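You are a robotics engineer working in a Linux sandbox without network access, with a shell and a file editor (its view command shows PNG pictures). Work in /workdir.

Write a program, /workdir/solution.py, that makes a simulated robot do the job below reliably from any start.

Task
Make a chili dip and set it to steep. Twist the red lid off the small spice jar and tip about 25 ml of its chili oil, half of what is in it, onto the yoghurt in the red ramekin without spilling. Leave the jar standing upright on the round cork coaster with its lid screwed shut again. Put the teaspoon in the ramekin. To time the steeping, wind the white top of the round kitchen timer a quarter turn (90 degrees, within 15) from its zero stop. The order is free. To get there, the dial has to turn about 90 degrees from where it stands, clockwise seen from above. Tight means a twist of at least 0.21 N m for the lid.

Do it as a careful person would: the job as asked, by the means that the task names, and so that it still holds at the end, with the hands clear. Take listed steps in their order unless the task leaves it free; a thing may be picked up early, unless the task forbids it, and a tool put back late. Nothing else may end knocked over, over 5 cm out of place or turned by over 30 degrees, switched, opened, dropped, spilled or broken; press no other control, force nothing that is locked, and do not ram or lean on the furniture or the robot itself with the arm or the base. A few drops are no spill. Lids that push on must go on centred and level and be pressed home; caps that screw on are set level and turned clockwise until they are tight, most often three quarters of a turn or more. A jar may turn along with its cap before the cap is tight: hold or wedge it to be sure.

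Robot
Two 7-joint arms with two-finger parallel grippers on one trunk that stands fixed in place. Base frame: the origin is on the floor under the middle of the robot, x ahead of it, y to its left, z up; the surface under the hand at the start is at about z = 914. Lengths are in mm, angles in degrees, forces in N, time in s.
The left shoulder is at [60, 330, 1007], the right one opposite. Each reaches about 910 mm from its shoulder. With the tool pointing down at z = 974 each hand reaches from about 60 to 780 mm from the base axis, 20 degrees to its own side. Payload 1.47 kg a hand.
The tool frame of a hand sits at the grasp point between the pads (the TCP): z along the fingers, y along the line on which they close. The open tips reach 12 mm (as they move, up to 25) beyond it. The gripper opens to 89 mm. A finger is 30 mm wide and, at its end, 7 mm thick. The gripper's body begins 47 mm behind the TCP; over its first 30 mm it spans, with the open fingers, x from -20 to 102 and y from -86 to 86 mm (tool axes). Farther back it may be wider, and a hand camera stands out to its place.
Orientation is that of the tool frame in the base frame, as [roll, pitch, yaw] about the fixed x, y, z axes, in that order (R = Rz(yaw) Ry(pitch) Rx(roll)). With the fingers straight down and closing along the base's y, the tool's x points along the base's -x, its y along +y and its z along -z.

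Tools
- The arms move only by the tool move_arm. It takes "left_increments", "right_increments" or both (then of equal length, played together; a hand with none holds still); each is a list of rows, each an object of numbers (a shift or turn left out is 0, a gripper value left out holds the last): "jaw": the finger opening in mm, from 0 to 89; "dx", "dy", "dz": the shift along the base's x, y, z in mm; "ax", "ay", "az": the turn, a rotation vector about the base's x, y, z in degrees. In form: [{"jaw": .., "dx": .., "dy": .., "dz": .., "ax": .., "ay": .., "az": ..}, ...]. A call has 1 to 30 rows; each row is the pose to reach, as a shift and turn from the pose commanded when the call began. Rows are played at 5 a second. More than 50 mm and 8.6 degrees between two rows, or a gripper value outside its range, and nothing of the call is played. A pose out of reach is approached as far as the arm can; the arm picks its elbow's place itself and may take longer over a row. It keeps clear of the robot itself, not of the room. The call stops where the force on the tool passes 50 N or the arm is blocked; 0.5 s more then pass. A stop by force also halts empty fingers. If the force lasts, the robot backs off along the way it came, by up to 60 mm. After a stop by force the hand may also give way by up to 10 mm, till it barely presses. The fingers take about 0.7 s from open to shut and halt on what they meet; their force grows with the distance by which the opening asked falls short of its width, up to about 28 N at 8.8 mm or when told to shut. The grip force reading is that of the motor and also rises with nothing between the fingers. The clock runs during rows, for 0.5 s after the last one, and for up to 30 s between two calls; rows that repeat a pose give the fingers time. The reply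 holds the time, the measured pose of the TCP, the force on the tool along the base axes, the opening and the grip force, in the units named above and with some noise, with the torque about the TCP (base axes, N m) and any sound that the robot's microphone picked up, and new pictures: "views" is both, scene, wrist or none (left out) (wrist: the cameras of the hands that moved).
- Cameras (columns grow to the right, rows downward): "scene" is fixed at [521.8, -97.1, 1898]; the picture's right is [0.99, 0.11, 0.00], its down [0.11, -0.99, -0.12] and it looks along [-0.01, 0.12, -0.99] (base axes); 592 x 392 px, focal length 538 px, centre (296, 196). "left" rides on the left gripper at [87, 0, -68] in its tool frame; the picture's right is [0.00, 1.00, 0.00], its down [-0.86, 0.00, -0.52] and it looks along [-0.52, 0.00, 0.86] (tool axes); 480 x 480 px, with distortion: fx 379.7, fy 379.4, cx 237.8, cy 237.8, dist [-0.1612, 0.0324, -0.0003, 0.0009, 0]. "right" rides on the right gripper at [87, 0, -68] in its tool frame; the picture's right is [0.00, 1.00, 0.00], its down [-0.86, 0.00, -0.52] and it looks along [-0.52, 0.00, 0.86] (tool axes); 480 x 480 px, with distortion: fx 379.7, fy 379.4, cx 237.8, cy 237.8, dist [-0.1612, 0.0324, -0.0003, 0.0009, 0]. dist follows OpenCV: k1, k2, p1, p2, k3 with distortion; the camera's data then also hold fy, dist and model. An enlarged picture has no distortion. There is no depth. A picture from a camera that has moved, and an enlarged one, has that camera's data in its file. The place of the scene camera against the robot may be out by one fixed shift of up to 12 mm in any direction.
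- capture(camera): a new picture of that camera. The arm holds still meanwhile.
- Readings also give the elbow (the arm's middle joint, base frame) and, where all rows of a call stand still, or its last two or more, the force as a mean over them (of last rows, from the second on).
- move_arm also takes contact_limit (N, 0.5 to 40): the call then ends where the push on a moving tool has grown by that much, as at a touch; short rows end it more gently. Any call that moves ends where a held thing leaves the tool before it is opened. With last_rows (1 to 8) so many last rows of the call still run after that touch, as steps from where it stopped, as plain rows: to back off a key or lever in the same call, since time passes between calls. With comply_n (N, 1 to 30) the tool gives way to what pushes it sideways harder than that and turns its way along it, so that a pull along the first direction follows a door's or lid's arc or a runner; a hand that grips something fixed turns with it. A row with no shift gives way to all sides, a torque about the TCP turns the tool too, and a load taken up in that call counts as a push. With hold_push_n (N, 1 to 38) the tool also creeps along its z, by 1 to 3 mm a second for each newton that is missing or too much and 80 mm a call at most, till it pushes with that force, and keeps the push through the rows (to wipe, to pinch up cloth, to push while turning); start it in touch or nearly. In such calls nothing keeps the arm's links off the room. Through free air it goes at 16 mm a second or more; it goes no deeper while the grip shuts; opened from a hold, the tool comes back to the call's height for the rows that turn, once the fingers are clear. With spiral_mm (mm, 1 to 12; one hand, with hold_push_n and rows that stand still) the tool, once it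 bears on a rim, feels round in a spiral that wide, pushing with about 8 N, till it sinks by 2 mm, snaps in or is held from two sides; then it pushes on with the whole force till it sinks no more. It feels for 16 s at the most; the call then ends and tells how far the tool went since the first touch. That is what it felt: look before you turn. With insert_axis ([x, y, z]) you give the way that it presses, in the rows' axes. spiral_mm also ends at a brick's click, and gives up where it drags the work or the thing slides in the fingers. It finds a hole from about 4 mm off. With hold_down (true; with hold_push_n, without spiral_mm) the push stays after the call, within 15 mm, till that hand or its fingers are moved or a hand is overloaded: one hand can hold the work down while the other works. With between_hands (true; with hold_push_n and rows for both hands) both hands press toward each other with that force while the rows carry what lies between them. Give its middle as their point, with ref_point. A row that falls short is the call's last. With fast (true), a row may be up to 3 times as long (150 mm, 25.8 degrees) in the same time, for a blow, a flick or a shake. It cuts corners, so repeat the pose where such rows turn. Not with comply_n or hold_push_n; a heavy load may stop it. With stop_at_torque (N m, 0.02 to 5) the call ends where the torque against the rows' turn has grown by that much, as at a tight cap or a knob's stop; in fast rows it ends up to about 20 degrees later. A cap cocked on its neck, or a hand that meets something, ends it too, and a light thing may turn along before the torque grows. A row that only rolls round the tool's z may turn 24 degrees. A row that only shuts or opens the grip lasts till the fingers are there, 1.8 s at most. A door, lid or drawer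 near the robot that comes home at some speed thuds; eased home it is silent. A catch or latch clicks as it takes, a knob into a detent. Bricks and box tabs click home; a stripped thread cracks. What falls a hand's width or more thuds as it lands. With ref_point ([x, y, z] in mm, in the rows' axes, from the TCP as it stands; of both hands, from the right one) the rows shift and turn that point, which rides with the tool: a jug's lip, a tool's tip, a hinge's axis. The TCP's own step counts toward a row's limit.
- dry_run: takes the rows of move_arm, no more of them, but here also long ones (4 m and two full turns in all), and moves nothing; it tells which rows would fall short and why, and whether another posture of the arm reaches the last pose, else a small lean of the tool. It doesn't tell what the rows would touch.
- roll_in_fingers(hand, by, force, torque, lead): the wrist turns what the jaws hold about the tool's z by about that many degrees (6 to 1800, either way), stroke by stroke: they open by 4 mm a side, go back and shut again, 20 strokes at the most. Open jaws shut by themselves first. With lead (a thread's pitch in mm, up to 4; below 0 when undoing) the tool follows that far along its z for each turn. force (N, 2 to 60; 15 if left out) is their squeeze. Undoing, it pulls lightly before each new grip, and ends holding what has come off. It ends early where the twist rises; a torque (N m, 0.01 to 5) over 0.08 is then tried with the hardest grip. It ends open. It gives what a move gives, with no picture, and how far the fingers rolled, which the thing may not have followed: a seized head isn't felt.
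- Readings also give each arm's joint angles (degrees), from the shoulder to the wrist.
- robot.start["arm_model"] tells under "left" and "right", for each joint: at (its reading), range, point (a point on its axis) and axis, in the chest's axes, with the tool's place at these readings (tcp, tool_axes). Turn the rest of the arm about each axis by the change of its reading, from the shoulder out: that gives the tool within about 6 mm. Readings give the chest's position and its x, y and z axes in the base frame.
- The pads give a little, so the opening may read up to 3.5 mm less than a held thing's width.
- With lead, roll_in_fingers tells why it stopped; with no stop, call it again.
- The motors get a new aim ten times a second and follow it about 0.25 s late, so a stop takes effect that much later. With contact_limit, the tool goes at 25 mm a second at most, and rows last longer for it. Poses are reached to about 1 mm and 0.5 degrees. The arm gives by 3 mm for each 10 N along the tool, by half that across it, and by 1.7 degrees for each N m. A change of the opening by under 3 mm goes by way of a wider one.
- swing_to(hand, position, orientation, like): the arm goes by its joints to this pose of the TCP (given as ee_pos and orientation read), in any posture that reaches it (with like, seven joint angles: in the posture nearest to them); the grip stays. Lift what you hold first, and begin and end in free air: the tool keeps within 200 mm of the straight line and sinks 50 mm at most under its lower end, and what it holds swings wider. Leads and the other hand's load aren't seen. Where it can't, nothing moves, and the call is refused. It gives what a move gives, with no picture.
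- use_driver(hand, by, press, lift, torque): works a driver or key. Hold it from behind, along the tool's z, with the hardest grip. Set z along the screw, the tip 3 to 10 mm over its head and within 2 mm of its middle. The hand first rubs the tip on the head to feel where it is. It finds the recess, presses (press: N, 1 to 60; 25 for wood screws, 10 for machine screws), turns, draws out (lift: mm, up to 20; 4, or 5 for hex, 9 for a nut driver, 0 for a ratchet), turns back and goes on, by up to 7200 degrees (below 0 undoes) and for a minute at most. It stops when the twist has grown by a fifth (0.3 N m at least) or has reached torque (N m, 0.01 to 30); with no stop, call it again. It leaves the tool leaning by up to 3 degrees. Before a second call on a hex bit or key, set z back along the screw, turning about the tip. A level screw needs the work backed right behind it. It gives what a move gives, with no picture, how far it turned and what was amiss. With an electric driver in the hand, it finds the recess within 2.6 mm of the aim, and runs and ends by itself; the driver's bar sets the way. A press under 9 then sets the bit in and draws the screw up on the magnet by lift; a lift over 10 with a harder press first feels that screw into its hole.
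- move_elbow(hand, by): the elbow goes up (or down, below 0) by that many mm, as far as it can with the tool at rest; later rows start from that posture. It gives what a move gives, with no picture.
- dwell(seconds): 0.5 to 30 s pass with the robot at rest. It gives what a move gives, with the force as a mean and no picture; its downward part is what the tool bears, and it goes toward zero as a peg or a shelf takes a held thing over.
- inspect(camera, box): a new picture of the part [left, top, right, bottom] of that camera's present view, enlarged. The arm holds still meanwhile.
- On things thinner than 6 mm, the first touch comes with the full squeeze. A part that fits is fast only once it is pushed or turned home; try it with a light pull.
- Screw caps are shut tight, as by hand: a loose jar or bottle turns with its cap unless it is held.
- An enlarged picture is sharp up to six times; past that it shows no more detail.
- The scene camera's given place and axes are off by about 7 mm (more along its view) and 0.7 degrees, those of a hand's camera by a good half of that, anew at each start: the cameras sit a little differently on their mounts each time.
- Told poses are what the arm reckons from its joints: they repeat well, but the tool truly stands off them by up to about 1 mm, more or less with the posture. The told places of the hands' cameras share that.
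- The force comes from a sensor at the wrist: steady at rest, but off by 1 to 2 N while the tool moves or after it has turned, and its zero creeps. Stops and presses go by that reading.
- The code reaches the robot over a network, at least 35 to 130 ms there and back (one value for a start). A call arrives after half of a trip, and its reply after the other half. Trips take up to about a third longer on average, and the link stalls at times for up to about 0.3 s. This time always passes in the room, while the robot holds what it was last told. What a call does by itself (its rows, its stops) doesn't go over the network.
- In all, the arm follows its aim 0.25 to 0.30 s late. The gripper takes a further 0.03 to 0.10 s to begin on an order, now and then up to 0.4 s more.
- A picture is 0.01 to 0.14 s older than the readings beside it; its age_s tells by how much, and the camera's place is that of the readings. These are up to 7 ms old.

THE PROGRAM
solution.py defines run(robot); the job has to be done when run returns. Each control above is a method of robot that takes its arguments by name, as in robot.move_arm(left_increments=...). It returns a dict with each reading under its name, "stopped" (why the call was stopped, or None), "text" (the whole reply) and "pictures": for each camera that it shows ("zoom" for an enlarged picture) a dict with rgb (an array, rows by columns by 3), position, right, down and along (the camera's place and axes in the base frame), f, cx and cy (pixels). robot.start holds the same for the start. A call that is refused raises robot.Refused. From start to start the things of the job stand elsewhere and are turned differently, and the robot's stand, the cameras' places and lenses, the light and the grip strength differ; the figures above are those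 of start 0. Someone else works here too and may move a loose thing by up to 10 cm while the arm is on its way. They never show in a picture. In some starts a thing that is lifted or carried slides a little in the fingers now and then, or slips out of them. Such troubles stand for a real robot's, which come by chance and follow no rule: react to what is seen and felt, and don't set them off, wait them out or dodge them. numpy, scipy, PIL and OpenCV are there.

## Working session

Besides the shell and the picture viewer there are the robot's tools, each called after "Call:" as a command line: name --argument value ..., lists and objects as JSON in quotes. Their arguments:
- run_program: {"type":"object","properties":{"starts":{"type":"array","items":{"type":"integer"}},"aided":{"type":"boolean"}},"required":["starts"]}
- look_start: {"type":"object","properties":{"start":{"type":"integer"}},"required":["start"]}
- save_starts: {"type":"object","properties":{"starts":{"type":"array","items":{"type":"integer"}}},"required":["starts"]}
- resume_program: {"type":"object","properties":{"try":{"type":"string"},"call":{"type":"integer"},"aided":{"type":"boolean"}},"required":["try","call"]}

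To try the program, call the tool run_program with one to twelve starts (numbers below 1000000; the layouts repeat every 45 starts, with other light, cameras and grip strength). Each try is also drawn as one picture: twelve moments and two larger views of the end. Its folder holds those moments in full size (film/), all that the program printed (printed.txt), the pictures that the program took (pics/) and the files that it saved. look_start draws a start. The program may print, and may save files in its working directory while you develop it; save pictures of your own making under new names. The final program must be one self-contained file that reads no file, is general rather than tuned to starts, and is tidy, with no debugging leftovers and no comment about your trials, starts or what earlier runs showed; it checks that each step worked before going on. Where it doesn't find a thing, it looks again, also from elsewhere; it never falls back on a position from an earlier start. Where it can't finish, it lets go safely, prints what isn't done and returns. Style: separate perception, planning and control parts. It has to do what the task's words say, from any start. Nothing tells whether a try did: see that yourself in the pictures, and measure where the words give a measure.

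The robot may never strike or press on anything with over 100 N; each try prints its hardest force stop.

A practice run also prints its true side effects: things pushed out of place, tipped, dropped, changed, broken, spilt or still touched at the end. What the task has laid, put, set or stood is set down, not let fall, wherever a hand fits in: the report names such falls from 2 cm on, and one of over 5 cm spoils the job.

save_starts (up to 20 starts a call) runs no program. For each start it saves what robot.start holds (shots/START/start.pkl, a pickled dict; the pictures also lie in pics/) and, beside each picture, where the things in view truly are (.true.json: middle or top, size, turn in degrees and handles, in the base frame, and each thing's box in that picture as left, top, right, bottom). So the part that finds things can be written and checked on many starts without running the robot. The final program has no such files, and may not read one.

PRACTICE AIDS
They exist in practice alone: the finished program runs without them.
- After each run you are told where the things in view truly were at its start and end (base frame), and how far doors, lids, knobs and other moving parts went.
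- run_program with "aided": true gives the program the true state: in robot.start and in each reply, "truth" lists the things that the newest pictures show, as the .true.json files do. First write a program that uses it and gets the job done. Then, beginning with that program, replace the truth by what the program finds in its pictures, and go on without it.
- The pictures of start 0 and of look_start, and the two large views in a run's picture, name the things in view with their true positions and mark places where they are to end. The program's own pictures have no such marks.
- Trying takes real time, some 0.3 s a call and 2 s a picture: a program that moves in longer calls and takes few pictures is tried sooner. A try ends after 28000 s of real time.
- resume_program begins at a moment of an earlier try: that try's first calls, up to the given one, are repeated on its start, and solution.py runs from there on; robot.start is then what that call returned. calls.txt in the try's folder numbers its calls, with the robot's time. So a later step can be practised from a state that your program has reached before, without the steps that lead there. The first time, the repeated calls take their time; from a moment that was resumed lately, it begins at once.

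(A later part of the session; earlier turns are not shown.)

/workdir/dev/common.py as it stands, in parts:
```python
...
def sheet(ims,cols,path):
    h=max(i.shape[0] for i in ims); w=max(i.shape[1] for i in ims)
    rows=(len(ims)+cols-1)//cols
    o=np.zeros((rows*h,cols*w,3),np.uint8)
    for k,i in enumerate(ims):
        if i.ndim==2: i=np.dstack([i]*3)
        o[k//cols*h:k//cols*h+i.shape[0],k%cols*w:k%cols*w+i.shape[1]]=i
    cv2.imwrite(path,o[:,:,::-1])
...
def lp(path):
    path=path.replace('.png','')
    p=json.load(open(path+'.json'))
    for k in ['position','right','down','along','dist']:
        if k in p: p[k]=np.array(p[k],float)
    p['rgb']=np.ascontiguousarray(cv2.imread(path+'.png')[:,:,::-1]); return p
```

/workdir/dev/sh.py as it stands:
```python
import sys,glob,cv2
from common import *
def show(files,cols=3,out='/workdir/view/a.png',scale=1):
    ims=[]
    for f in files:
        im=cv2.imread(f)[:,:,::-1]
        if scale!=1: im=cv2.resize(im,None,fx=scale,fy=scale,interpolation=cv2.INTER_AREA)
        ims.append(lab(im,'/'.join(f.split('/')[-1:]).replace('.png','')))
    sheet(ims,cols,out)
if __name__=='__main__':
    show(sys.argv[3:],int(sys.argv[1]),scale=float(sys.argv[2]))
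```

Call:
run_program --starts '[0]' --aided true

```text
start 0: the program ran to its end; ended at 98 s after 35 calls; force stops 0; side effects: none; picture: runs/012_start0/film.png
truly, at the start (base frame, mm): spice jar middle [535.0, 111.0, 964.0], turned 9.0 degrees; ramekin middle [426.0, -172.0, 937.0], turned -26.0 degrees; coaster middle [408.0, 33.0, 917.0], turned -40.0 degrees; teaspoon middle [716.0, -131.0, 921.0], turned 71.0 degrees; dial middle [486.0, 193.0, 962.0], turned to 0.0 degrees (shut 0.0, open 355.0); lid middle [535.0, 111.0, 1008.0], turned 9.0 degrees; kitchen timer middle [486.0, 193.0, 931.0], turned -113.0 degrees; grass leaves middle [646.0, 358.0, 1092.0], turned to 1.4 degrees (shut -85.0, open 70.0); grass leaves middle [694.0, 327.0, 1073.0], turned to 0.3 degrees (shut -85.0, open 70.0)
truly, at the end (base frame, mm): spice jar middle [535.0, 111.0, 964.0], turned 9.0 degrees; ramekin middle [426.0, -172.0, 937.0], turned -26.0 degrees; coaster middle [408.0, 33.0, 917.0], turned -40.0 degrees; teaspoon middle [716.0, -131.0, 921.0], turned 71.0 degrees; dial middle [487.0, 193.0, 962.0], turned to 16.4 degrees (shut 0.0, open 355.0); succulent middle [650.0, -320.0, 966.0], turned 20.0 degrees; mobile phone middle [820.0, -56.0, 920.0], turned -11.0 degrees; lid middle [535.0, 111.0, 1008.0], turned 9.0 degrees; sponge middle [890.0, -310.0, 930.0]; kitchen timer middle [487.0, 193.0, 931.0], turned -178.0 degrees; grass leaves middle [646.0, 358.0, 1092.0], turned to 1.4 degrees (shut -85.0, open 70.0); grass leaves middle [648.0, 439.0, 1108.0], turned to 0.8 degrees (shut -85.0, open 70.0); grass leaves middle [671.0, 431.0, 1154.0], turned to 0.8 degrees (shut -85.0, open 70.0); grass leaves middle [694.0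, 327.0, 1073.0], turned to 0.3 degrees (shut -85.0, open 70.0); grass leaves middle [705.0, 400.0, 1160.0], turned to 0.0 degrees (shut -85.0, open 70.0); grass leaves middle [725.0, 370.0, 1157.0], turned to 0.0 degrees (shut -85.0, open 70.0)
truly, parts that move: dial turns from 0 (shut) to 355 (open) degrees: 0 at the start, 0 to 24.7 on the way, 16.4 at the end; grass leaves turns from -85 (shut) to 70 (open) degrees: 1.4 at the start, 0 to 1.4 on the way, 0 at the end; grass leaves turns from -85 (shut) to 70 (open) degrees: 0.3 at the start, 0 to 0.3 on the way, 0 at the end; top peninsula stack drawer slides from 0 (shut) to 380 (open) mm: 0 at the start, 0 to 0 on the way, 0 at the end; grass leaves turns from -85 (shut) to 70 (open) degrees: 0.1 at the start, 0.1 to 0.2 on the way, 0.1 at the end; grass leaves turns from -85 (shut) to 70 (open) degrees: 0 at the start, 0 to 0.1 on the way, 0 at the end; grass leaves turns from -85 (shut) to 70 (open) degrees: 0.8 at the start, 0.8 to 0.8 on the way, 0.8 at the end; far peninsula drawer slides from 0 (shut) to 380 (open) mm: 0 at the start, 0 to 0 on the way, 0 at the end
grip     t=7.9 p=[485.5, 192.8, 975.3] o=[179.8, 0.0, -129.8] F=[0.2, -0.2, -0.1] T=[0.03, 0.02, 0.01] w=61.9 j7=-110.7 []
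0.0 {'name': 'kitchen timer', 'centre': [486.0, 193.0, 931.0], 'size': [62.0, 62.0, 34.0], 'yaw': -113.0, 'tilt': 0, 'foot_top_z': [914.0, 948.0]}
t0       t=9.2 p=[485.5, 192.6, 975.3] o=[179.8, 0.0, -144.9] F=[0.0, 0.0, 0.3] T=[-0.06, 0.05, 0.01] w=61.9 j7=-125.7 []
t1       t=10.5 p=[485.8, 192.8, 975.3] o=[179.8, 0.0, -159.9] F=[0.1, 0.1, 0.1] T=[0.03, -0.04, 0.0] w=61.9 j7=-140.6 []
t2       t=11.8 p=[485.7, 192.8, 975.3] o=[179.8, 0.0, -174.9] F=[0.2, 0.1, 0.2] T=[-0.04, -0.02, 0.02] w=61.9 j7=-155.6 []
t3       t=13.0 p=[485.8, 193.1, 975.3] o=[179.8, 0.0, 170.3] F=[-0.2, 0.5, 0.2] T=[-0.02, -0.01, 0.0] w=61.9 j7=-170.4 []
t4       t=14.4 p=[486.4, 193.1, 975.0] o=[179.8, -0.1, 155.1] F=[0.3, 0.0, 0.1] T=[-0.02, 0.01, 0.01] w=61.9 j7=-175.0 []
t5       t=15.6 p=[486.2, 192.8, 975.0] o=[179.8, 0.0, 139.9] F=[-0.1, 0.6, 0.6] T=[-0.07, 0.02, 0.0] w=61.9 j7=-175.3 []
24.7 {'name': 'kitchen timer', 'centre': [487.0, 193.0, 931.0], 'size': [62.0, 62.0, 34.0], 'yaw': -178.0, 'tilt': 0, 'foot_top_z': [914.0, 948.0]}
24.4 {'name': 'kitchen timer', 'centre': [487.0, 193.0, 931.0], 'size': [62.0, 62.0, 34.0], 'yaw': -178.0, 'tilt': 0, 'foot_top_z': [914.0, 948.0]}
18.0 {'name': 'kitchen timer', 'centre': [487.0, 193.0, 931.0], 'size': [62.0, 62.0, 34.0], 'yaw': -178.0, 'tilt': 0, 'foot_top_z': [914.0, 948.0]}
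above    t=90.5 p=[680.7, -147.1, 1011.0] o=[-174.0, 14.2, -132.9] F=[-0.3, -0.1, -0.7] T=[0.01, -0.09, 0.0] w=35.3 j7=-175.4 ['right hand out of reach, approached as far as the arm can: row 9 (row 9: joint 7 at its en']
STOP right stopped in row 18 (right hand): the force on the tool changed by as much as was asked; the commanded pose now lies on the row's line, as far along as the tool got
down     t=95.1 p=[681.6, -147.6, 943.9] o=[-173.9, 14.1, -133.0] F=[0.2, 0.1, 0.9] T=[-0.05, 0.05, -0.01] w=35.3 j7=-173.2 ['stopped in row 18 (right hand): the force on the tool changed by as much as was asked; the']
grip     t=97.0 p=[681.3, -146.4, 944.9] o=[-173.9, 14.1, -133.0] F=[0.0, 0.1, 0.1] T=[-0.01, 0.01, -0.01] w=0.0 j7=-173.1 []
lift     t=98.4 p=[647.5, -153.2, 1020.0] o=[-173.9, 14.2, -132.9] F=[0.1, 0.1, -0.2] T=[-0.01, 0.0, 0.0] w=0.0 j7=-171.5 []
{'name': 'teaspoon', 'centre': [716.0, -131.0, 921.0], 'size': [140.0, 29.0, 14.0], 'yaw': 71.0, 'tilt': 0, 'foot_top_z': [914.0, 928.0], 'handles': [[710.0, -149.0, 921.0]]}
```

```bash
cd /workdir/dev; ls ../runs/012_start0/pics/*.png | xargs -n1 basename | tr '\n' ' '; python3 sh.py 4 0.85 $(ls ../runs/012_start0/pics/*.png | sed -n '4,6p;10p;12,15p')
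```

```text
000_left.png 000_right.png 000_scene.png 002_left.png 003_zoom.png 008_left.png 016_left.png 020_left.png 022_left.png 023_zoom.png 028_left.png 032_right.png 033_zoom.png 035_right.png 040_right.png 042_right.png 
```

View /workdir/view/a.png

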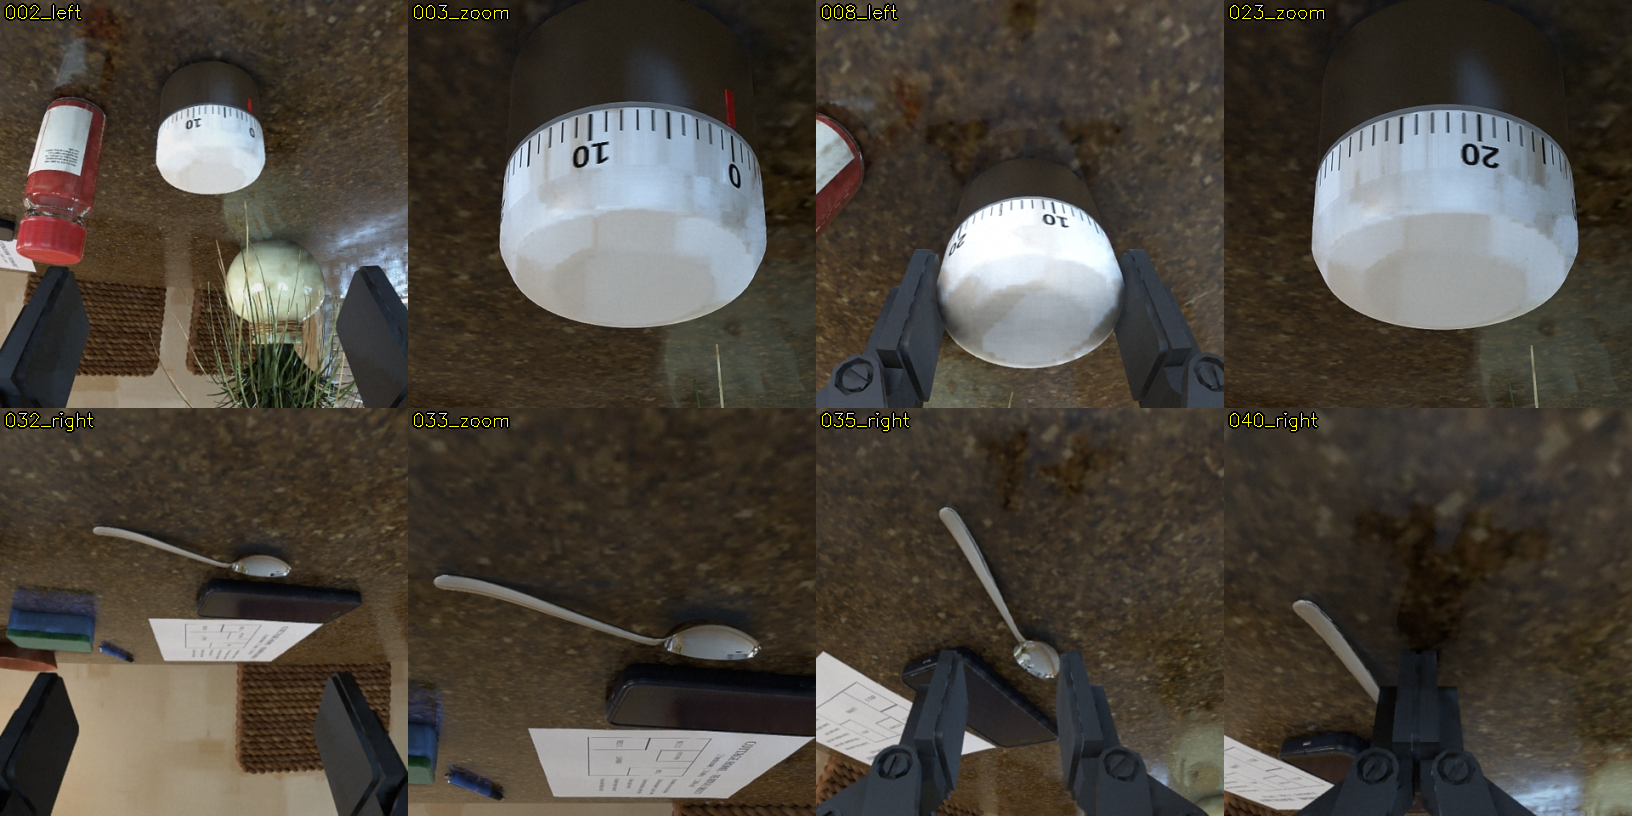

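```bash
mkdir -p /workdir/src; cd /workdir/src; cat > p0_geometry.py <<'E'
"""Make a chili dip and set it to steep.

The left hand lifts the jar by its lid and the right hand takes it round the body. The
left hand unscrews the lid, the right hand pours, the left hand screws the lid on again
and stands the jar on the coaster. The spoon follows, and the timer comes last because
it runs down. Lengths are in mm, angles in degrees, forces in N.
"""
import itertools
import math
from dataclasses import dataclass, field

import cv2
import numpy as np
from scipy import ndimage
from scipy.optimize import least_squares
from scipy.spatial.transform import Rotation

# ======================================================================================
# Geometry
# ======================================================================================

UP = np.array([0.0, 0.0, 1.0])
FINGERS_DOWN = np.diag([-1.0, 1.0, -1.0])
SIDES = {"left": 1, "right": -1}


def turn(vector):
    """The rotation matrix of a rotation vector in degrees."""
    return cv2.Rodrigues(np.radians(np.asarray(vector, float)))[0]


def turn_of(matrix):
    """The rotation vector, in degrees, of a rotation matrix."""
    return Rotation.from_matrix(matrix).as_rotvec(degrees=True)


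def unit(vector):
    return np.asarray(vector, float) / np.linalg.norm(vector)


def heading(yaw):
    return np.array([math.cos(math.radians(yaw)), math.sin(math.radians(yaw)), 0.0])


def yaw_of(vector):
    return math.degrees(math.atan2(vector[1], vector[0]))


def wrap(angle):
    return (angle + 180.0) % 360.0 - 180.0


def angle_between(a, b):
    return math.degrees(math.acos(np.clip(unit(a) @ unit(b), -1.0, 1.0)))


def turn_between(a, b):
    """The shortest rotation vector that takes direction a to direction b."""
    axis = np.cross(a, b)
    return axis / max(np.linalg.norm(axis), 1e-12) * angle_between(a, b)


def level_distance(a, b):
    return math.hypot(a[0] - b[0], a[1] - b[1])


def at_height(point, z):
    return np.array([point[0], point[1], z], float)


def tool_axes(yaw, lean=0.0, roll=0.0):
    """Fingers down with the camera facing yaw; lean swings the fingers toward yaw and
    roll swings them to the left of it."""
    return turn([0, 0, yaw]) @ turn([roll, 0, 0]) @ turn([0, -lean, 0]) @ FINGERS_DOWN


@dataclass
class Pose:
    p: np.ndarray
    R: np.ndarray

    def to_base(self, local):
        return np.asarray(local) @ self.R.T + self.p

    def to_local(self, point):
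        return (np.asarray(point) - self.p) @ self.R

    def shifted(self, shift):
        return Pose(self.p + shift, self.R)

    def advanced(self, distance):
        return self.shifted(self.R[:, 2] * distance)

    def rolled(self, angle):
        return Pose(self.p, self.R @ turn([0, 0, angle]))

    def swing_and_yaw(self):
        """The axes as a yaw with the fingers down, followed by a swing of the fingers."""
        swing = turn_between(-UP, self.R[:, 2])
        return swing, yaw_of(-(turn(-swing) @ self.R)[:, 0])

    @staticmethod
    def placing(local, point, axes):
        """The pose with these axes that brings a point of the tool to a place."""
        return Pose(np.asarray(point, float) - axes @ local, axes)


def blend(a, b, step, angle_step):
    """Evenly spaced poses after a, up to and with b."""
    rotation = turn_of(b.R @ a.R.T)
    count = max(1, math.ceil(max(np.linalg.norm(b.p - a.p) / step,
                                 np.linalg.norm(rotation) / angle_step)))
    return [Pose(a.p + (b.p - a.p) * k / count, turn(rotation * k / count) @ a.R)
            for k in range(1, count + 1)]

E
cat > ../dev/ctl0.py <<'E'
class Arm:
    def __init__(self, rig, name):
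        self.rig, self.name, self.side = rig, name, SIDES[name]
        self.shoulder = np.array([60, 330 * self.side, 1007.])
        self.aim = self.pose
    def read(self, k): return self.rig.reply[self.name + "_" + k]
    @property
    def pose(self):
        return Pose(np.array(self.read("ee_pos"), float), Rotation.from_euler("xyz", self.read("orientation"), degrees=True).as_matrix())
    def rows(self, poses, jaw=None):
        out = []
        for pose in poses:
            row = dict(zip(("dx", "dy", "dz", "ax", "ay", "az"), map(float, np.r_[pose.p - self.aim.p, turn_of(pose.R @ self.aim.R.T)])))
            if jaw is not None: row["jaw"] = float(jaw)
            out.append(row)
        return out
    def follow(self, poses, jaw=None, **kw):
        for i in range(0, len(poses), 30):
            part = poses[i:i + 30]
            r = self.rig.reply = self.rig.robot.move_arm(**{self.name + "_increments": self.rows(part, jaw)}, **kw)
            if r["stopped"] or "out of reach" in r["text"]:
                print("STOP", r["stopped"], r["text"][-300:]); self.aim = self.pose; return False
            self.aim = part[-1]
        return True
    def winding(self, pose):
        return (self.side * (pose.swing_and_yaw()[1] - yaw_of(pose.p - self.shoulder))) % 360
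    def arc(self, a, b, step=45, angle_step=8):
        sa, ya = a.swing_and_yaw(); sb, yb = b.swing_and_yaw()
        wa, wb = self.winding(a), self.winding(b); j7 = self.read("joint angles")[6]
        if j7 < -90 and wa > 270: wa -= 360
        if j7 > 90 and wa < 90: wa += 360
        dy = self.side * (wb - wa) + wrap(yaw_of(b.p - self.shoulder) - yaw_of(a.p - self.shoulder))
        n = max(1, math.ceil(max(np.linalg.norm(b.p - a.p) / step, (np.linalg.norm(sb - sa) + abs(dy)) / angle_step)))
        return [Pose(a.p + (b.p - a.p) * k / n, turn(sa + (sb - sa) * k / n) @ tool_axes(ya + dy * k / n)) for k in range(1, n + 1)]
    def go(self, pose, **kw): return self.follow(self.arc(self.aim, pose), **kw)
class Rig:
    def __init__(self, robot):
        self.robot, self.reply = robot, robot.start
        self.left, self.right = Arm(self, "left"), Arm(self, "right")
E
cat > ../dev/e8.py <<'E'
def run(robot):
    g=Rig(robot)
    def P(arm,x,y,z,yaw,lean): return Pose(np.array([x,y*arm.side,z],float),tool_axes(yaw*arm.side,lean))
    park=(270,400,1250,70,0)
    g.right.go(P(g.right,*park)); robot.capture(camera='right')
    for arm in (g.left,g.right):
        views=[(420,60,1230,20,-5),(470,170,1250,100,-20),(500,120,1260,165,-35),(440,250,1240,250,-10),(350,330,1230,20,0)]
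        for v in views:
            arm.go(P(arm,*v)); r=robot.capture(camera=arm.name); print(arm.name,arm.read('joint angles'),round(arm.winding(arm.aim)),arm.pose.p-arm.aim.p)
        arm.go(P(arm,*park))
    robot.capture(camera='scene')
    r=robot.dry_run(left_increments=[{'dx':100},{'dx':700},{'dx':100,'az':170}]); print({k:v for k,v in r.items() if k not in ('truth',) and not k.startswith(('left_','right_'))})
E
cat p0_geometry.py ../dev/ctl0.py ../dev/e8.py > ../solution.py
```

```text
(no output)
```

Call:
run_program --starts '[9,39,43]'

```text
start 9: the program ran to its end; ended at 46 s after 26 calls; force stops 0; side effects: none; picture: runs/013_start9/film.png
truly, at the start (base frame, mm): spice jar middle [379.0, 206.0, 964.0], turned -10.0 degrees; ramekin middle [641.0, -57.0, 937.0], turned -37.0 degrees; coaster middle [653.0, 228.0, 917.0], turned 143.0 degrees; teaspoon middle [491.0, -233.0, 921.0], turned 156.0 degrees; dial middle [565.0, 425.0, 962.0], turned to 0.0 degrees (shut 0.0, open 355.0); lid middle [379.0, 206.0, 1008.0], turned -10.0 degrees
truly, at the end (base frame, mm): spice jar middle [379.0, 206.0, 964.0], turned -10.0 degrees; ramekin middle [641.0, -57.0, 937.0], turned -37.0 degrees; coaster middle [653.0, 228.0, 917.0], turned 143.0 degrees; teaspoon middle [491.0, -233.0, 921.0], turned 156.0 degrees; dial middle [565.0, 425.0, 962.0], turned to 0.0 degrees (shut 0.0, open 355.0); lid middle [379.0, 206.0, 1008.0], turned -10.0 degrees; grass leaves middle [646.0, 408.0, 1092.0], turned to 1.4 degrees (shut -85.0, open 70.0); grass leaves middle [648.0, 489.0, 1108.0], turned to 0.8 degrees (shut -85.0, open 70.0); grass leaves middle [671.0, 481.0, 1154.0], turned to 0.8 degrees (shut -85.0, open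 70.0); kitchen timer middle [565.0, 425.0, 931.0], turned -95.0 degrees; grass leaves middle [705.0, 450.0, 1160.0], turned to 0.0 degrees (shut -85.0, open 70.0)
truly, parts that move: dial turns from 0 (shut) to 355 (open) degrees: 0 at the start, 0 to 0 on the way, 0 at the end; grass leaves turns from -85 (shut) to 70 (open) degrees: 1.4 at the start, 0 to 1.4 on the way, 0 at the end; grass leaves turns from -85 (shut) to 70 (open) degrees: 0.3 at the start, 0 to 0.3 on the way, 0 at the end; grass leaves turns from -85 (shut) to 70 (open) degrees: 0.8 at the start, 0.8 to 0.8 on the way, 0.8 at the end; grass leaves turns from -85 (shut) to 70 (open) degrees: 0.2 at the start, 0.1 to 0.2 on the way, 0.1 at the end; grass leaves turns from -85 (shut) to 70 (open) degrees: 0 at the start, 0 to 0 on the way, 0 at the end; grass leaves turns from -85 (shut) to 70 (open) degrees: 0 at the start, 0 to 0 on the way, 0 at the end
left [39.0, 7.5, -5.4, 62.5, 5.0, 112.9, -124.2] 57 [-0.6  0.2  0.9]
left [27.0, -6.8, -14.6, 80.9, 17.0, 97.5, -64.1] 121 [-0.2  0.2  0.4]
left [20.8, -18.6, 6.1, 101.4, -5.6, 63.1, 13.3] 191 [ 0.4 -0.2  0.6]
left [6.4, -9.3, 10.5, 81.6, -8.9, 106.7, 84.4] 262 [ 0.1 -0.4  0.4]
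left [45.0, -31.7, -25.2, 97.1, -13.7, 111.5, -142.1] 20 [ 0.6 -0.2 -0.1]
right [34.5, 7.5, 0.0, 63.1, 4.4, 112.4, -124.0] 57 [ 0.1  1.6 -1.4]
right [22.1, -6.5, -10.1, 80.9, 17.5, 97.6, -64.5] 121 [ 0.8  0.5 -0.8]
right [16.2, -19.0, 9.6, 101.8, -3.6, 62.5, 11.7] 191 [ 0.9  0.4 -0.7]
right [1.8, -9.5, 14.3, 81.7, -8.1, 106.5, 83.7] 262 [ 0.3  0.9 -0.1]
right [37.4, -30.2, -21.3, 97.5, -11.3, 110.4, -145.4] 20 [ 0.4  0.3 -0.1]
{'stopped': None, 'text': 'left hand would fall short: row 2, 3 (row 2: the arm is stretched; short by 413.0 mm and 0.0 degrees; another posture of the arm reaches the last pose)', 'left hand would fall short': 'row 2, 3 (row 2: the arm is stretched; short by 413.0 mm and 0.0 degrees; another posture of the arm reaches the last pose)', 'pictures': {}}

start 39: the program ran to its end; ended at 45 s after 26 calls; force stops 0; side effects: none; picture: runs/013_start39/film.png
truly, at the start (base frame, mm): spice jar middle [508.0, 97.0, 964.0], turned 143.0 degrees; ramekin middle [445.0, -122.0, 937.0], turned -127.0 degrees; coaster middle [654.0, 36.0, 917.0], turned -141.0 degrees; teaspoon middle [752.0, -305.0, 921.0], turned 95.0 degrees; dial middle [692.0, 208.0, 962.0], turned to 0.0 degrees (shut 0.0, open 355.0); lid middle [508.0, 97.0, 1008.0], turned 143.0 degrees; grass leaves middle [646.0, 358.0, 1092.0], turned to 1.4 degrees (shut -85.0, open 70.0); grass leaves middle [694.0, 327.0, 1073.0], turned to 0.3 degrees (shut -85.0, open 70.0); grass leaves middle [725.0, 370.0, 1157.0], turned to 0.0 degrees (shut -85.0, open 70.0); kitchen timer middle [692.0, 208.0, 931.0], turned -33.0 degrees
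truly, at the end (base frame, mm): spice jar middle [508.0, 97.0, 964.0], turned 143.0 degrees; ramekin middle [445.0, -122.0, 937.0], turned -127.0 degrees; coaster middle [654.0, 36.0, 917.0], turned -141.0 degrees; teaspoon middle [752.0, -305.0, 921.0], turned 95.0 degrees; dial middle [692.0, 208.0, 962.0], turned to 0.0 degrees (shut 0.0, open 355.0); grass leaves middle [648.0, 439.0, 1108.0], turned to 0.8 degrees (shut -85.0, open 70.0); grass leaves middle [646.0, 358.0, 1092.0], turned to 1.4 degrees (shut -85.0, open 70.0); grass leaves middle [671.0, 431.0, 1154.0], turned to 0.8 degrees (shut -85.0, open 70.0)
truly, parts that move: dial turns from 0 (shut) to 355 (open) degrees: 0 at the start, 0 to 0 on the way, 0 at the end; grass leaves turns from -85 (shut) to 70 (open) degrees: 1.4 at the start, 1.4 to 1.4 on the way, 1.4 at the end; grass leaves turns from -85 (shut) to 70 (open) degrees: 0.3 at the start, 0 to 0.3 on the way, 0 at the end; grass leaves turns from -85 (shut) to 70 (open) degrees: 0.2 at the start, 0.1 to 0.2 on the way, 0.2 at the end; grass leaves turns from -85 (shut) to 70 (open) degrees: 0 at the start, 0 to 0.1 on the way, 0 at the end; grass leaves turns from -85 (shut) to 70 (open) degrees: 0 at the start, 0 to 0 on the way, 0 at the end; grass leaves turns from -85 (shut) to 70 (open) degrees: 0.8 at the start, 0.8 to 0.8 on the way, 0.8 at the end; grass leaves turns from -85 (shut) to 70 (open) degrees: 0 at the start, 0 to 0 on the way, 0 at the end
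left [57.4, 8.2, -27.2, 62.8, 8.0, 112.9, -126.7] 57 [-0.1 -0.1 -0.4]
left [47.3, -8.0, -31.8, 81.2, 13.7, 96.7, -62.1] 121 [-0.3  0.6  0.3]
left [41.5, -19.1, -9.5, 101.5, -14.0, 63.9, 18.9] 191 [-0.1  0.3 -0.1]
left [25.9, -9.0, -5.9, 81.3, -11.6, 107.5, 86.6] 262 [0.  0.  0.2]
left [68.4, -39.4, -33.7, 96.2, -23.1, 116.1, -129.5] 20 [-0.1  0.1  0. ]
right [36.6, 7.3, -2.4, 63.2, 4.6, 112.3, -124.3] 57 [ 0.5  0.9 -1.6]
right [24.2, -6.7, -12.1, 81.0, 17.3, 97.6, -64.2] 121 [-0.4 -0.1  0. ]
right [18.2, -18.8, 8.3, 101.4, -4.8, 63.1, 12.8] 191 [-0.1  0.7  0.8]
right [3.8, -9.2, 12.6, 81.3, -8.4, 107.0, 83.9] 262 [-0.2  0.6  0.3]
right [39.8, -30.5, -22.5, 97.3, -12.1, 111.0, -144.6] 20 [-0.5  0.8 -0.3]
{'stopped': None, 'text': 'left hand would fall short: row 2, 3 (row 2: the arm is stretched; short by 413.0 mm and 0.0 degrees; another posture of the arm reaches the last pose)', 'left hand would fall short': 'row 2, 3 (row 2: the arm is stretched; short by 413.0 mm and 0.0 degrees; another posture of the arm reaches the last pose)', 'pictures': {}}

start 43: the program ran to its end; ended at 50 s after 26 calls; force stops 0; side effects: none; picture: runs/013_start43/film.png
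truly, at the start (base frame, mm): spice jar middle [272.0, 175.0, 935.0], turned 94.0 degrees; ramekin middle [412.0, -25.0, 937.0], turned -164.0 degrees; coaster middle [693.0, 150.0, 917.0], turned -14.0 degrees; teaspoon middle [455.0, -191.0, 921.0], turned 54.0 degrees; dial middle [420.0, 318.0, 962.0], turned to 0.0 degrees (shut 0.0, open 355.0); lid middle [316.0, 178.0, 935.0], turned 94.0 degrees; kitchen timer middle [420.0, 318.0, 931.0], turned 61.0 degrees; grass leaves middle [596.0, 408.0, 1092.0], turned to 1.4 degrees (shut -85.0, open 70.0); grass leaves middle [621.0, 481.0, 1154.0], turned to 0.8 degrees (shut -85.0, open 70.0); grass leaves middle [598.0, 489.0, 1108.0], turned to 0.8 degrees (shut -85.0, open 70.0); succulent middle [600.0, -270.0, 966.0], turned 20.0 degrees; top peninsula stack drawer middle [440.0, 40.0, 771.0], slid to 0.0 (shut 0.0, open 380.0); grass leaves middle [655.0, 450.0, 1160.0], turned to 0.0 degrees (shut -85.0, open 70.0); grass leaves middle [644.0, 377.0, 1073.0], turned to 0.3 degrees (shut -85.0, open 70.0); grass leaves middle [675.0, 420.0, 1157.0], turned to 0.0 degrees (shut -85.0, open 70.0)
truly, at the end (base frame, mm): spice jar middle [272.0, 175.0, 935.0], turned 94.0 degrees; ramekin middle [412.0, -25.0, 937.0], turned -164.0 degrees; coaster middle [693.0, 150.0, 917.0], turned -14.0 degrees; teaspoon middle [455.0, -191.0, 921.0], turned 54.0 degrees; dial middle [420.0, 318.0, 962.0], turned to 0.0 degrees (shut 0.0, open 355.0); kitchen timer middle [420.0, 318.0, 931.0], turned 61.0 degrees; grass leaves middle [596.0, 408.0, 1092.0], turned to 1.4 degrees (shut -85.0, open 70.0); grass leaves middle [598.0, 489.0, 1108.0], turned to 0.8 degrees (shut -85.0, open 70.0); grass leaves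 middle [621.0, 481.0, 1154.0], turned to 0.8 degrees (shut -85.0, open 70.0); lid middle [316.0, 178.0, 935.0], turned 94.0 degrees; grass leaves middle [655.0, 450.0, 1160.0], turned to 0.0 degrees (shut -85.0, open 70.0); grass leaves middle [644.0, 377.0, 1073.0], turned to 0.3 degrees (shut -85.0, open 70.0); grass leaves middle [675.0, 420.0, 1157.0], turned to 0.0 degrees (shut -85.0, open 70.0); measuring jug middle [600.0, -480.0, 986.0], turned 100.0 degrees; grass leaves middle [674.0, 514.0, 1125.0], turned to 0.0 degrees (shut -85.0, open 70.0); grass leaves middle [668.0, 540.0, 1105.0], turned to 0.0 degrees (shut -85.0, open 70.0)
truly, parts that move: dial turns from 0 (shut) to 355 (open) degrees: 0 at the start, 0 to 0 on the way, 0 at the end; grass leaves turns from -85 (shut) to 70 (open) degrees: 1.4 at the start, 0 to 1.4 on the way, 0 at the end; grass leaves turns from -85 (shut) to 70 (open) degrees: 0.8 at the start, 0.8 to 0.8 on the way, 0.8 at the end; top peninsula stack drawer slides from 0 (shut) to 380 (open) mm: 0 at the start, 0 to 0 on the way, 0 at the end; grass leaves turns from -85 (shut) to 70 (open) degrees: 0.3 at the start, 0 to 0.3 on the way, 0 at the end; grass leaves turns from -85 (shut) to 70 (open) degrees: 0.2 at the start, 0.1 to 0.2 on the way, 0.2 at the end; grass leaves turns from -85 (shut) to 70 (open) degrees: 0 at the start, 0 to 0 on the way, 0 at the end; grass leaves turns from -85 (shut) to 70 (open) degrees: 0 at the start, 0 to 0 on the way, 0 at the end
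left [64.7, 9.2, -36.8, 62.1, 10.1, 113.7, -128.2] 57 [-0.5  0.3  0.7]
left [61.4, -9.3, -43.5, 80.9, 11.4, 96.5, -60.3] 121 [ 0.  -0.3  0. ]
left [48.3, -19.4, -14.7, 101.2, -16.5, 64.4, 20.7] 191 [ 0.1 -0.7  0.2]
left [32.1, -9.2, -11.2, 81.3, -12.1, 107.4, 87.3] 262 [ 0.6  0.  -0.1]
left [79.2, -44.0, -35.6, 95.2, -27.9, 119.8, -123.2] 20 [-0.3 -0.5  0.1]
right [35.6, 7.4, -1.5, 62.7, 4.6, 112.8, -124.2] 57 [-0.4 -0.7  0.7]
right [23.3, -6.7, -11.2, 81.0, 17.2, 97.5, -64.3] 121 [-0.2  0.3  0. ]
right [17.3, -19.0, 8.8, 101.9, -4.2, 62.6, 12.6] 191 [ 0.1  0.3 -0.9]
right [3.0, -9.6, 13.1, 81.8, -8.0, 106.5, 83.6] 262 [-0.3  0.1 -0.3]
right [38.6, -30.5, -21.9, 97.6, -11.8, 110.6, -144.9] 20 [ 0.3 -0.2 -0.6]
{'stopped': None, 'text': 'left hand would fall short: row 2, 3 (row 2: the arm is stretched; short by 413.0 mm and 0.0 degrees; another posture of the arm reaches the last pose)', 'left hand would fall short': 'row 2, 3 (row 2: the arm is stretched; short by 413.0 mm and 0.0 degrees; another posture of the arm reaches the last pose)', 'pictures': {}}
```

```bash
cd /workdir/dev; ls -la --time-style=full-iso ../runs/013_start*/calls.txt ../runs/012*/calls.txt ../runs/010*/calls.txt; python3 sh.py 5 0.7 $(ls ../runs/013_start9/pics/*.png | sed -n '5,14p') $(ls ../runs/013_start39/pics/*.png | sed -n '5,14p')
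```

```text
-rw-r--r-- 1 agent agent 2160 1970-01-01 00:00:00.000000000 +0000 ../runs/010_start0/calls.txt
-rw-r--r-- 1 agent agent  629 1970-01-01 00:00:00.000000000 +0000 ../runs/012_start0/calls.txt
-rw-r--r-- 1 agent agent  466 1970-01-01 00:00:00.000000000 +0000 ../runs/013_start39/calls.txt
-rw-r--r-- 1 agent agent  466 1970-01-01 00:00:00.000000000 +0000 ../runs/013_start43/calls.txt
-rw-r--r-- 1 agent agent  466 1970-01-01 00:00:00.000000000 +0000 ../runs/013_start9/calls.txt
```

View /workdir/view/a.png

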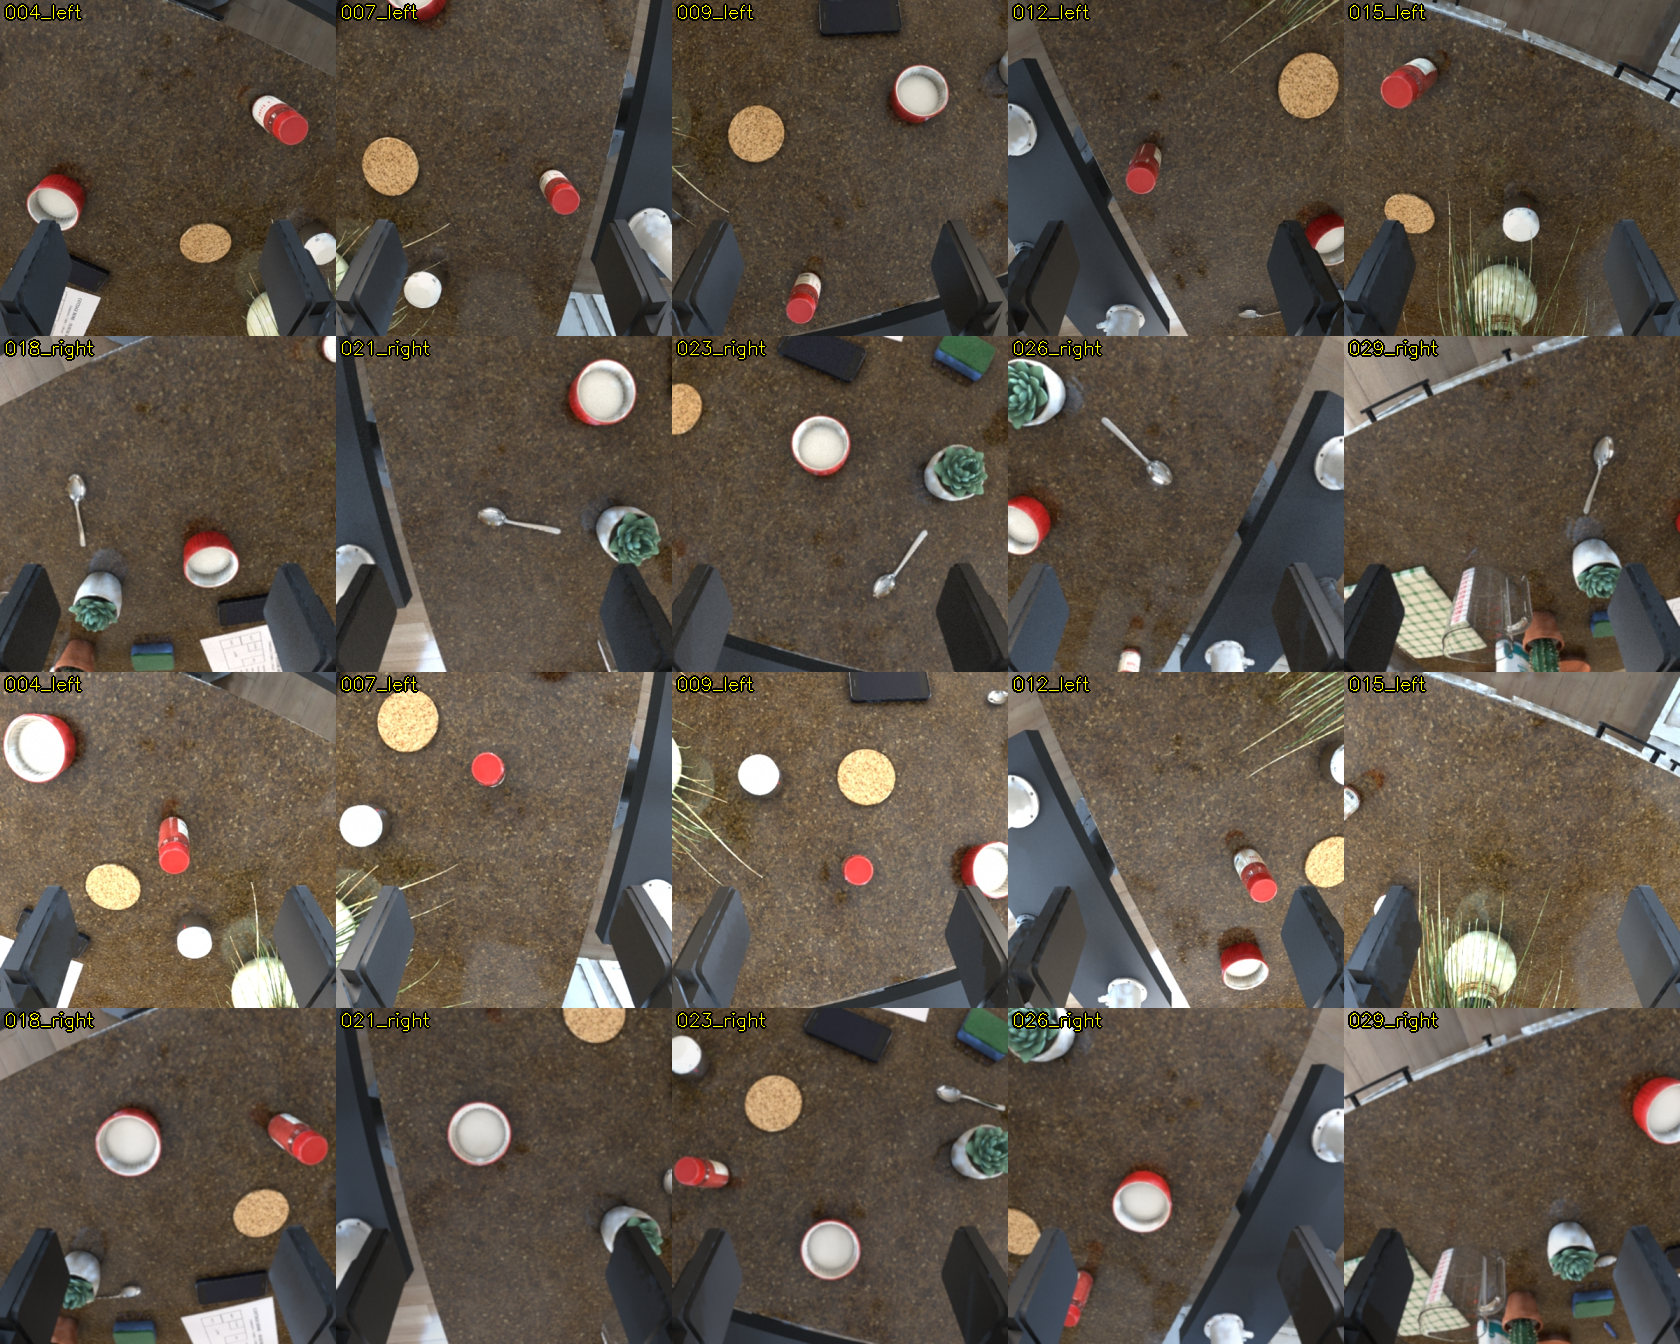

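```bash
cd /workdir/src; cat > p1_camera.py <<'E'

# ======================================================================================
# Perception: cameras
# ======================================================================================

COUNTER_Z = 914.0
WORK_AREA = ((180.0, 940.0), (-560.0, 560.0))


class View:
    """A picture with its camera. The mount is the camera's measured error: a shift and a
    rotation vector, both along the camera's own axes."""

    def __init__(self, picture, camera, mount=None):
        self.picture, self.camera, self.rgb = picture, camera, picture["rgb"]
        told = np.column_stack([picture["right"], picture["down"], picture["along"]])
        mount = np.zeros(6) if mount is None else mount
        self.position = np.asarray(picture["position"], float) + told @ mount[:3]
        self.axes = told @ turn(mount[3:])
        self.focal = np.array([picture["f"], picture.get("fy", picture["f"])], float)
        self.centre = np.array([picture["cx"], picture["cy"]], float)
        self.lens = np.asarray(picture.get("dist", np.zeros(5)), float)
        self.size = np.array(self.rgb.shape[1::-1])

    def remounted(self, mount):
        return View(self.picture, self.camera, mount)

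    def project(self, points):
        """Pixels of points; those behind or far beside the camera land outside."""
        local = (np.asarray(points, float) - self.position) @ self.axes
        depth = np.maximum(local[..., 2], 1.0)
        x = np.clip(local[..., 0] / depth, -1.3, 1.3)
        y = np.clip(local[..., 1] / depth, -1.3, 1.3)
        k1, k2, p1, p2, k3 = self.lens
        r2 = x * x + y * y
        radial = 1 + r2 * (k1 + r2 * (k2 + r2 * k3))
        pixels = np.stack([x * radial + 2 * p1 * x * y + p2 * (r2 + 2 * x * x),
                           y * radial + 2 * p2 * x * y + p1 * (r2 + 2 * y * y)], -1)
        return np.where(local[..., 2:] > 1.0, pixels * self.focal + self.centre, -1e3)

    def local_rays(self, pixels):
        pixels = np.asarray(pixels, float)
        flat = ((pixels - self.centre) / self.focal).reshape(-1, 1, 2)
        ideal = cv2.undistortPoints(flat, np.eye(3), self.lens).reshape(pixels.shape)
        return np.concatenate([ideal, np.ones(pixels.shape[:-1] + (1,))], -1)

    def on_level(self, pixels, z):
        """Where the rays through these pixels meet the level plane at height z."""
        rays = self.local_rays(pixels) @ self.axes.T
        return self.position + rays * (z - self.position[2]) / np.minimum(rays[..., 2:], -1e-3)

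    def mm_per_pixel(self, point):
        return np.linalg.norm(np.asarray(point) - self.position) / self.focal[0]

    def inside(self, pixels, margin=1.0):
        return np.all((pixels >= margin) & (pixels <= self.size - 1 - margin), axis=-1)

    def clear(self, pixels):
        """Whether pixels are in the picture and off the hand's own open fingers."""
        if self.camera == "scene":
            return self.inside(pixels)
        across, down = np.moveaxis((pixels - self.centre) / self.focal, -1, 0)
        fingers = (down > 0.17) & (np.abs(across) > 0.33)
        return self.inside(pixels) & ~fingers

    def sample(self, image, points):
        return sample(image, self.project(points))


def sample(image, pixels):
    grid = np.asarray(pixels, np.float32).reshape(-1, pixels.shape[-2], 2)
    values = cv2.remap(image, grid, None, cv2.INTER_LINEAR, borderMode=cv2.BORDER_REPLICATE)
    return values.reshape(pixels.shape[:-1] + image.shape[2:])


def level_grid(area, z, cell):
    """Points of a level plane; the first index runs along x and the second along y."""
    x, y = np.meshgrid(np.arange(*area[0], cell), np.arange(*area[1], cell), indexing="ij")
    return np.stack([x, y, np.full_like(x, z)], -1)


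def counter_texture(view, grid):
    """The fine pattern of the picture laid onto the counter's plane, and where it is sharp."""
    pixels = view.project(grid)
    grey = np.log(view.rgb.astype(np.float32).mean(2) + 20)
    flat = sample(grey, pixels)
    pattern = cv2.GaussianBlur(flat, (0, 0), 0.8) - cv2.GaussianBlur(flat, (0, 0), 3.0)
    sight = view.position - grid
    steep = sight[..., 2] > 0.5 * np.linalg.norm(sight, axis=-1)
    return pattern, view.clear(pixels) & steep


def parabola_peak(before, at, after):
    return 0.5 * (before - after) / np.minimum(before - 2 * at + after, -1e-9)


def match_counter(views, cell=1.25, half=14, reach=13, spacing=30):
    """Spots of the counter seen in two views: (view, view, pixels, pixels) for each pair."""
    grid = level_grid(WORK_AREA, COUNTER_Z, cell)
    textures = [counter_texture(view, grid) for view in views]
    wide = half + reach
    kernel = np.ones((2 * wide + 1,) * 2, np.uint8)
    usable = [cv2.erode(seen.astype(np.uint8), kernel, borderValue=0) for _, seen in textures]
    pairs = []
    for a, b in itertools.combinations(range(len(views)), 2):
        first, second = [], []
        for i, j in np.argwhere((usable[a] & usable[b])[::spacing, ::spacing]) * spacing:
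            score = cv2.matchTemplate(
                textures[b][0][i - wide:i + wide + 1, j - wide:j + wide + 1],
                textures[a][0][i - half:i + half + 1, j - half:j + half + 1],
                cv2.TM_CCOEFF_NORMED)
            u, v = np.unravel_index(score.argmax(), score.shape)
            if score[u, v] > 0.5 and 0 < u < 2 * reach and 0 < v < 2 * reach:
                shift = np.array([u - reach + parabola_peak(*score[u - 1:u + 2, v]),
                                  v - reach + parabola_peak(*score[u, v - 1:v + 2]), 0.0])
                first.append(grid[i, j])
                second.append(grid[i, j] + shift * cell)
        if len(first) >= 5:
            pairs.append((a, b, views[a].project(first), views[b].project(second)))
    return pairs


def calibrate_mounts(views):
    """The mount errors of both hand cameras that make their views of the counter agree."""
    pairs = match_counter(views)
    prior = np.tile([4.0, 4.0, 4.0, 0.5, 0.5, 0.5], 2)

    def mounts_of(values):
        return {"left": values[:6], "right": values[6:]}

    def disagreement(values):
        mounts = mounts_of(values)
        placed = [view.remounted(mounts[view.camera]) for view in views]
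        gaps = [(placed[a].on_level(first, COUNTER_Z) - placed[b].on_level(second, COUNTER_Z))
                [:, :2].ravel() for a, b, first, second in pairs]
        return np.concatenate(gaps + [values / prior])

    values = np.zeros(12)
    for scale in (4.0, 0.7):
        values = least_squares(disagreement, values, loss="cauchy", f_scale=scale).x
    return mounts_of(values), float(np.median(np.abs(disagreement(values))))

E
cd ../dev; cat >> common.py <<'E'
def src(*names):
    g={}
    for n in names:
        for f in sorted(glob.glob(f'/workdir/src/{n}*.py')): exec(compile(open(f).read(),f,'exec'),g)
    return g
def runviews(run,G,mounts=None):
    V=[]
    for f in sorted(glob.glob(run+'/pics/*.png')):
        cam=f.split('_')[-1][:-4]
        v=G['View'](lp(f),cam,None if mounts is None else mounts.get(cam)); v.file=f; V.append(v)
    return V
E
cat > t1.py <<'E'
from common import *
import time,sys
np.set_printoptions(precision=2,suppress=True,linewidth=200)
G=src('p0','p1'); globals().update(G)
out=[]
for run in sorted(glob.glob('../runs/013_*')):
    V=[v for v in runviews(run,G) if v.camera!='scene']
    t=time.time(); pr=match_counter(V); print(len(pr),sum(len(p[2]) for p in pr),time.time()-t)
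    m,e=calibrate_mounts(V); print(run,m,e,time.time()-t)
    for sub in (V[::2],V[1::2]): print('    ',calibrate_mounts(sub))
    V=[v.remounted(m[v.camera]) for v in V]
    grid=level_grid(WORK_AREA,914,1.25); S=[];W=[]
    for v in V:
        px=v.project(grid); im=sample(v.rgb,px).astype(np.float32); ok=counter_texture(v,grid)[1]; im[~ok]=np.nan; S.append(im)
    out.append(np.nan_to_num(np.nanmean(S,0)).astype(np.uint8)[::-1,::-1])
sheet(out[:2],2,'../view/a.png')
E
python3 t1.py 2>&1 | grep -v Warn
```

```text
  out.append(np.nan_to_num(np.nanmean(S,0)).astype(np.uint8)[::-1,::-1])
60 3250 2.356788396835327
../runs/013_start39 {'left': array([-4.66,  3.65,  0.07,  0.41, -0.13, -0.26]), 'right': array([-1.87,  1.  ,  4.66,  0.34,  0.49,  0.26])} 0.4609374724912527 6.53754448890686
     ({'left': array([-3.88,  4.01, -0.83,  0.42, -0.21, -0.36]), 'right': array([-2.27,  0.93,  4.46,  0.34,  0.53,  0.23])}, 0.2835690805899844)
     ({'left': array([-4.73,  2.67,  0.77,  0.33, -0.15, -0.38]), 'right': array([-2.15,  1.19,  4.73,  0.38,  0.55,  0.05])}, 0.26517476575099863)
61 2999 2.5933876037597656
../runs/013_start43 {'left': array([ 6.28, -1.57,  1.43, -0.02,  0.11, -0.26]), 'right': array([ 1.65,  2.97, -2.06, -0.39,  0.37, -0.23])} 0.3499975129506012 5.65693211555481
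     ({'left': array([ 5.65, -1.16,  0.24,  0.03,  0.21, -0.35]), 'right': array([ 2.06,  3.32, -2.99, -0.41,  0.32, -0.4 ])}, 0.19595666166796377)
     ({'left': array([ 6.05, -1.49,  2.24, -0.01,  0.11, -0.24]), 'right': array([ 2.  ,  2.52, -1.02, -0.43,  0.31, -0.3 ])}, 0.20001249292831602)
61 3484 2.332704544067383
../runs/013_start9 {'left': array([ 1.09, -1.58, -2.88, -0.15, -0.15,  0.12]), 'right': array([ 2.25, -3.14,  7.91, -0.41,  0.24,  0.34])} 0.3246320109323193 5.298960208892822
     ({'left': array([-0.24, -0.59, -3.55, -0.05, -0.01,  0.15]), 'right': array([ 2.13, -2.8 ,  8.07, -0.33,  0.27,  0.38])}, 0.31463779535328484)
     ({'left': array([ 1.61, -2.  , -2.81, -0.18, -0.2 ,  0.08]), 'right': array([ 1.69, -3.17,  8.04, -0.43,  0.29,  0.31])}, 0.17694268792769208)
```

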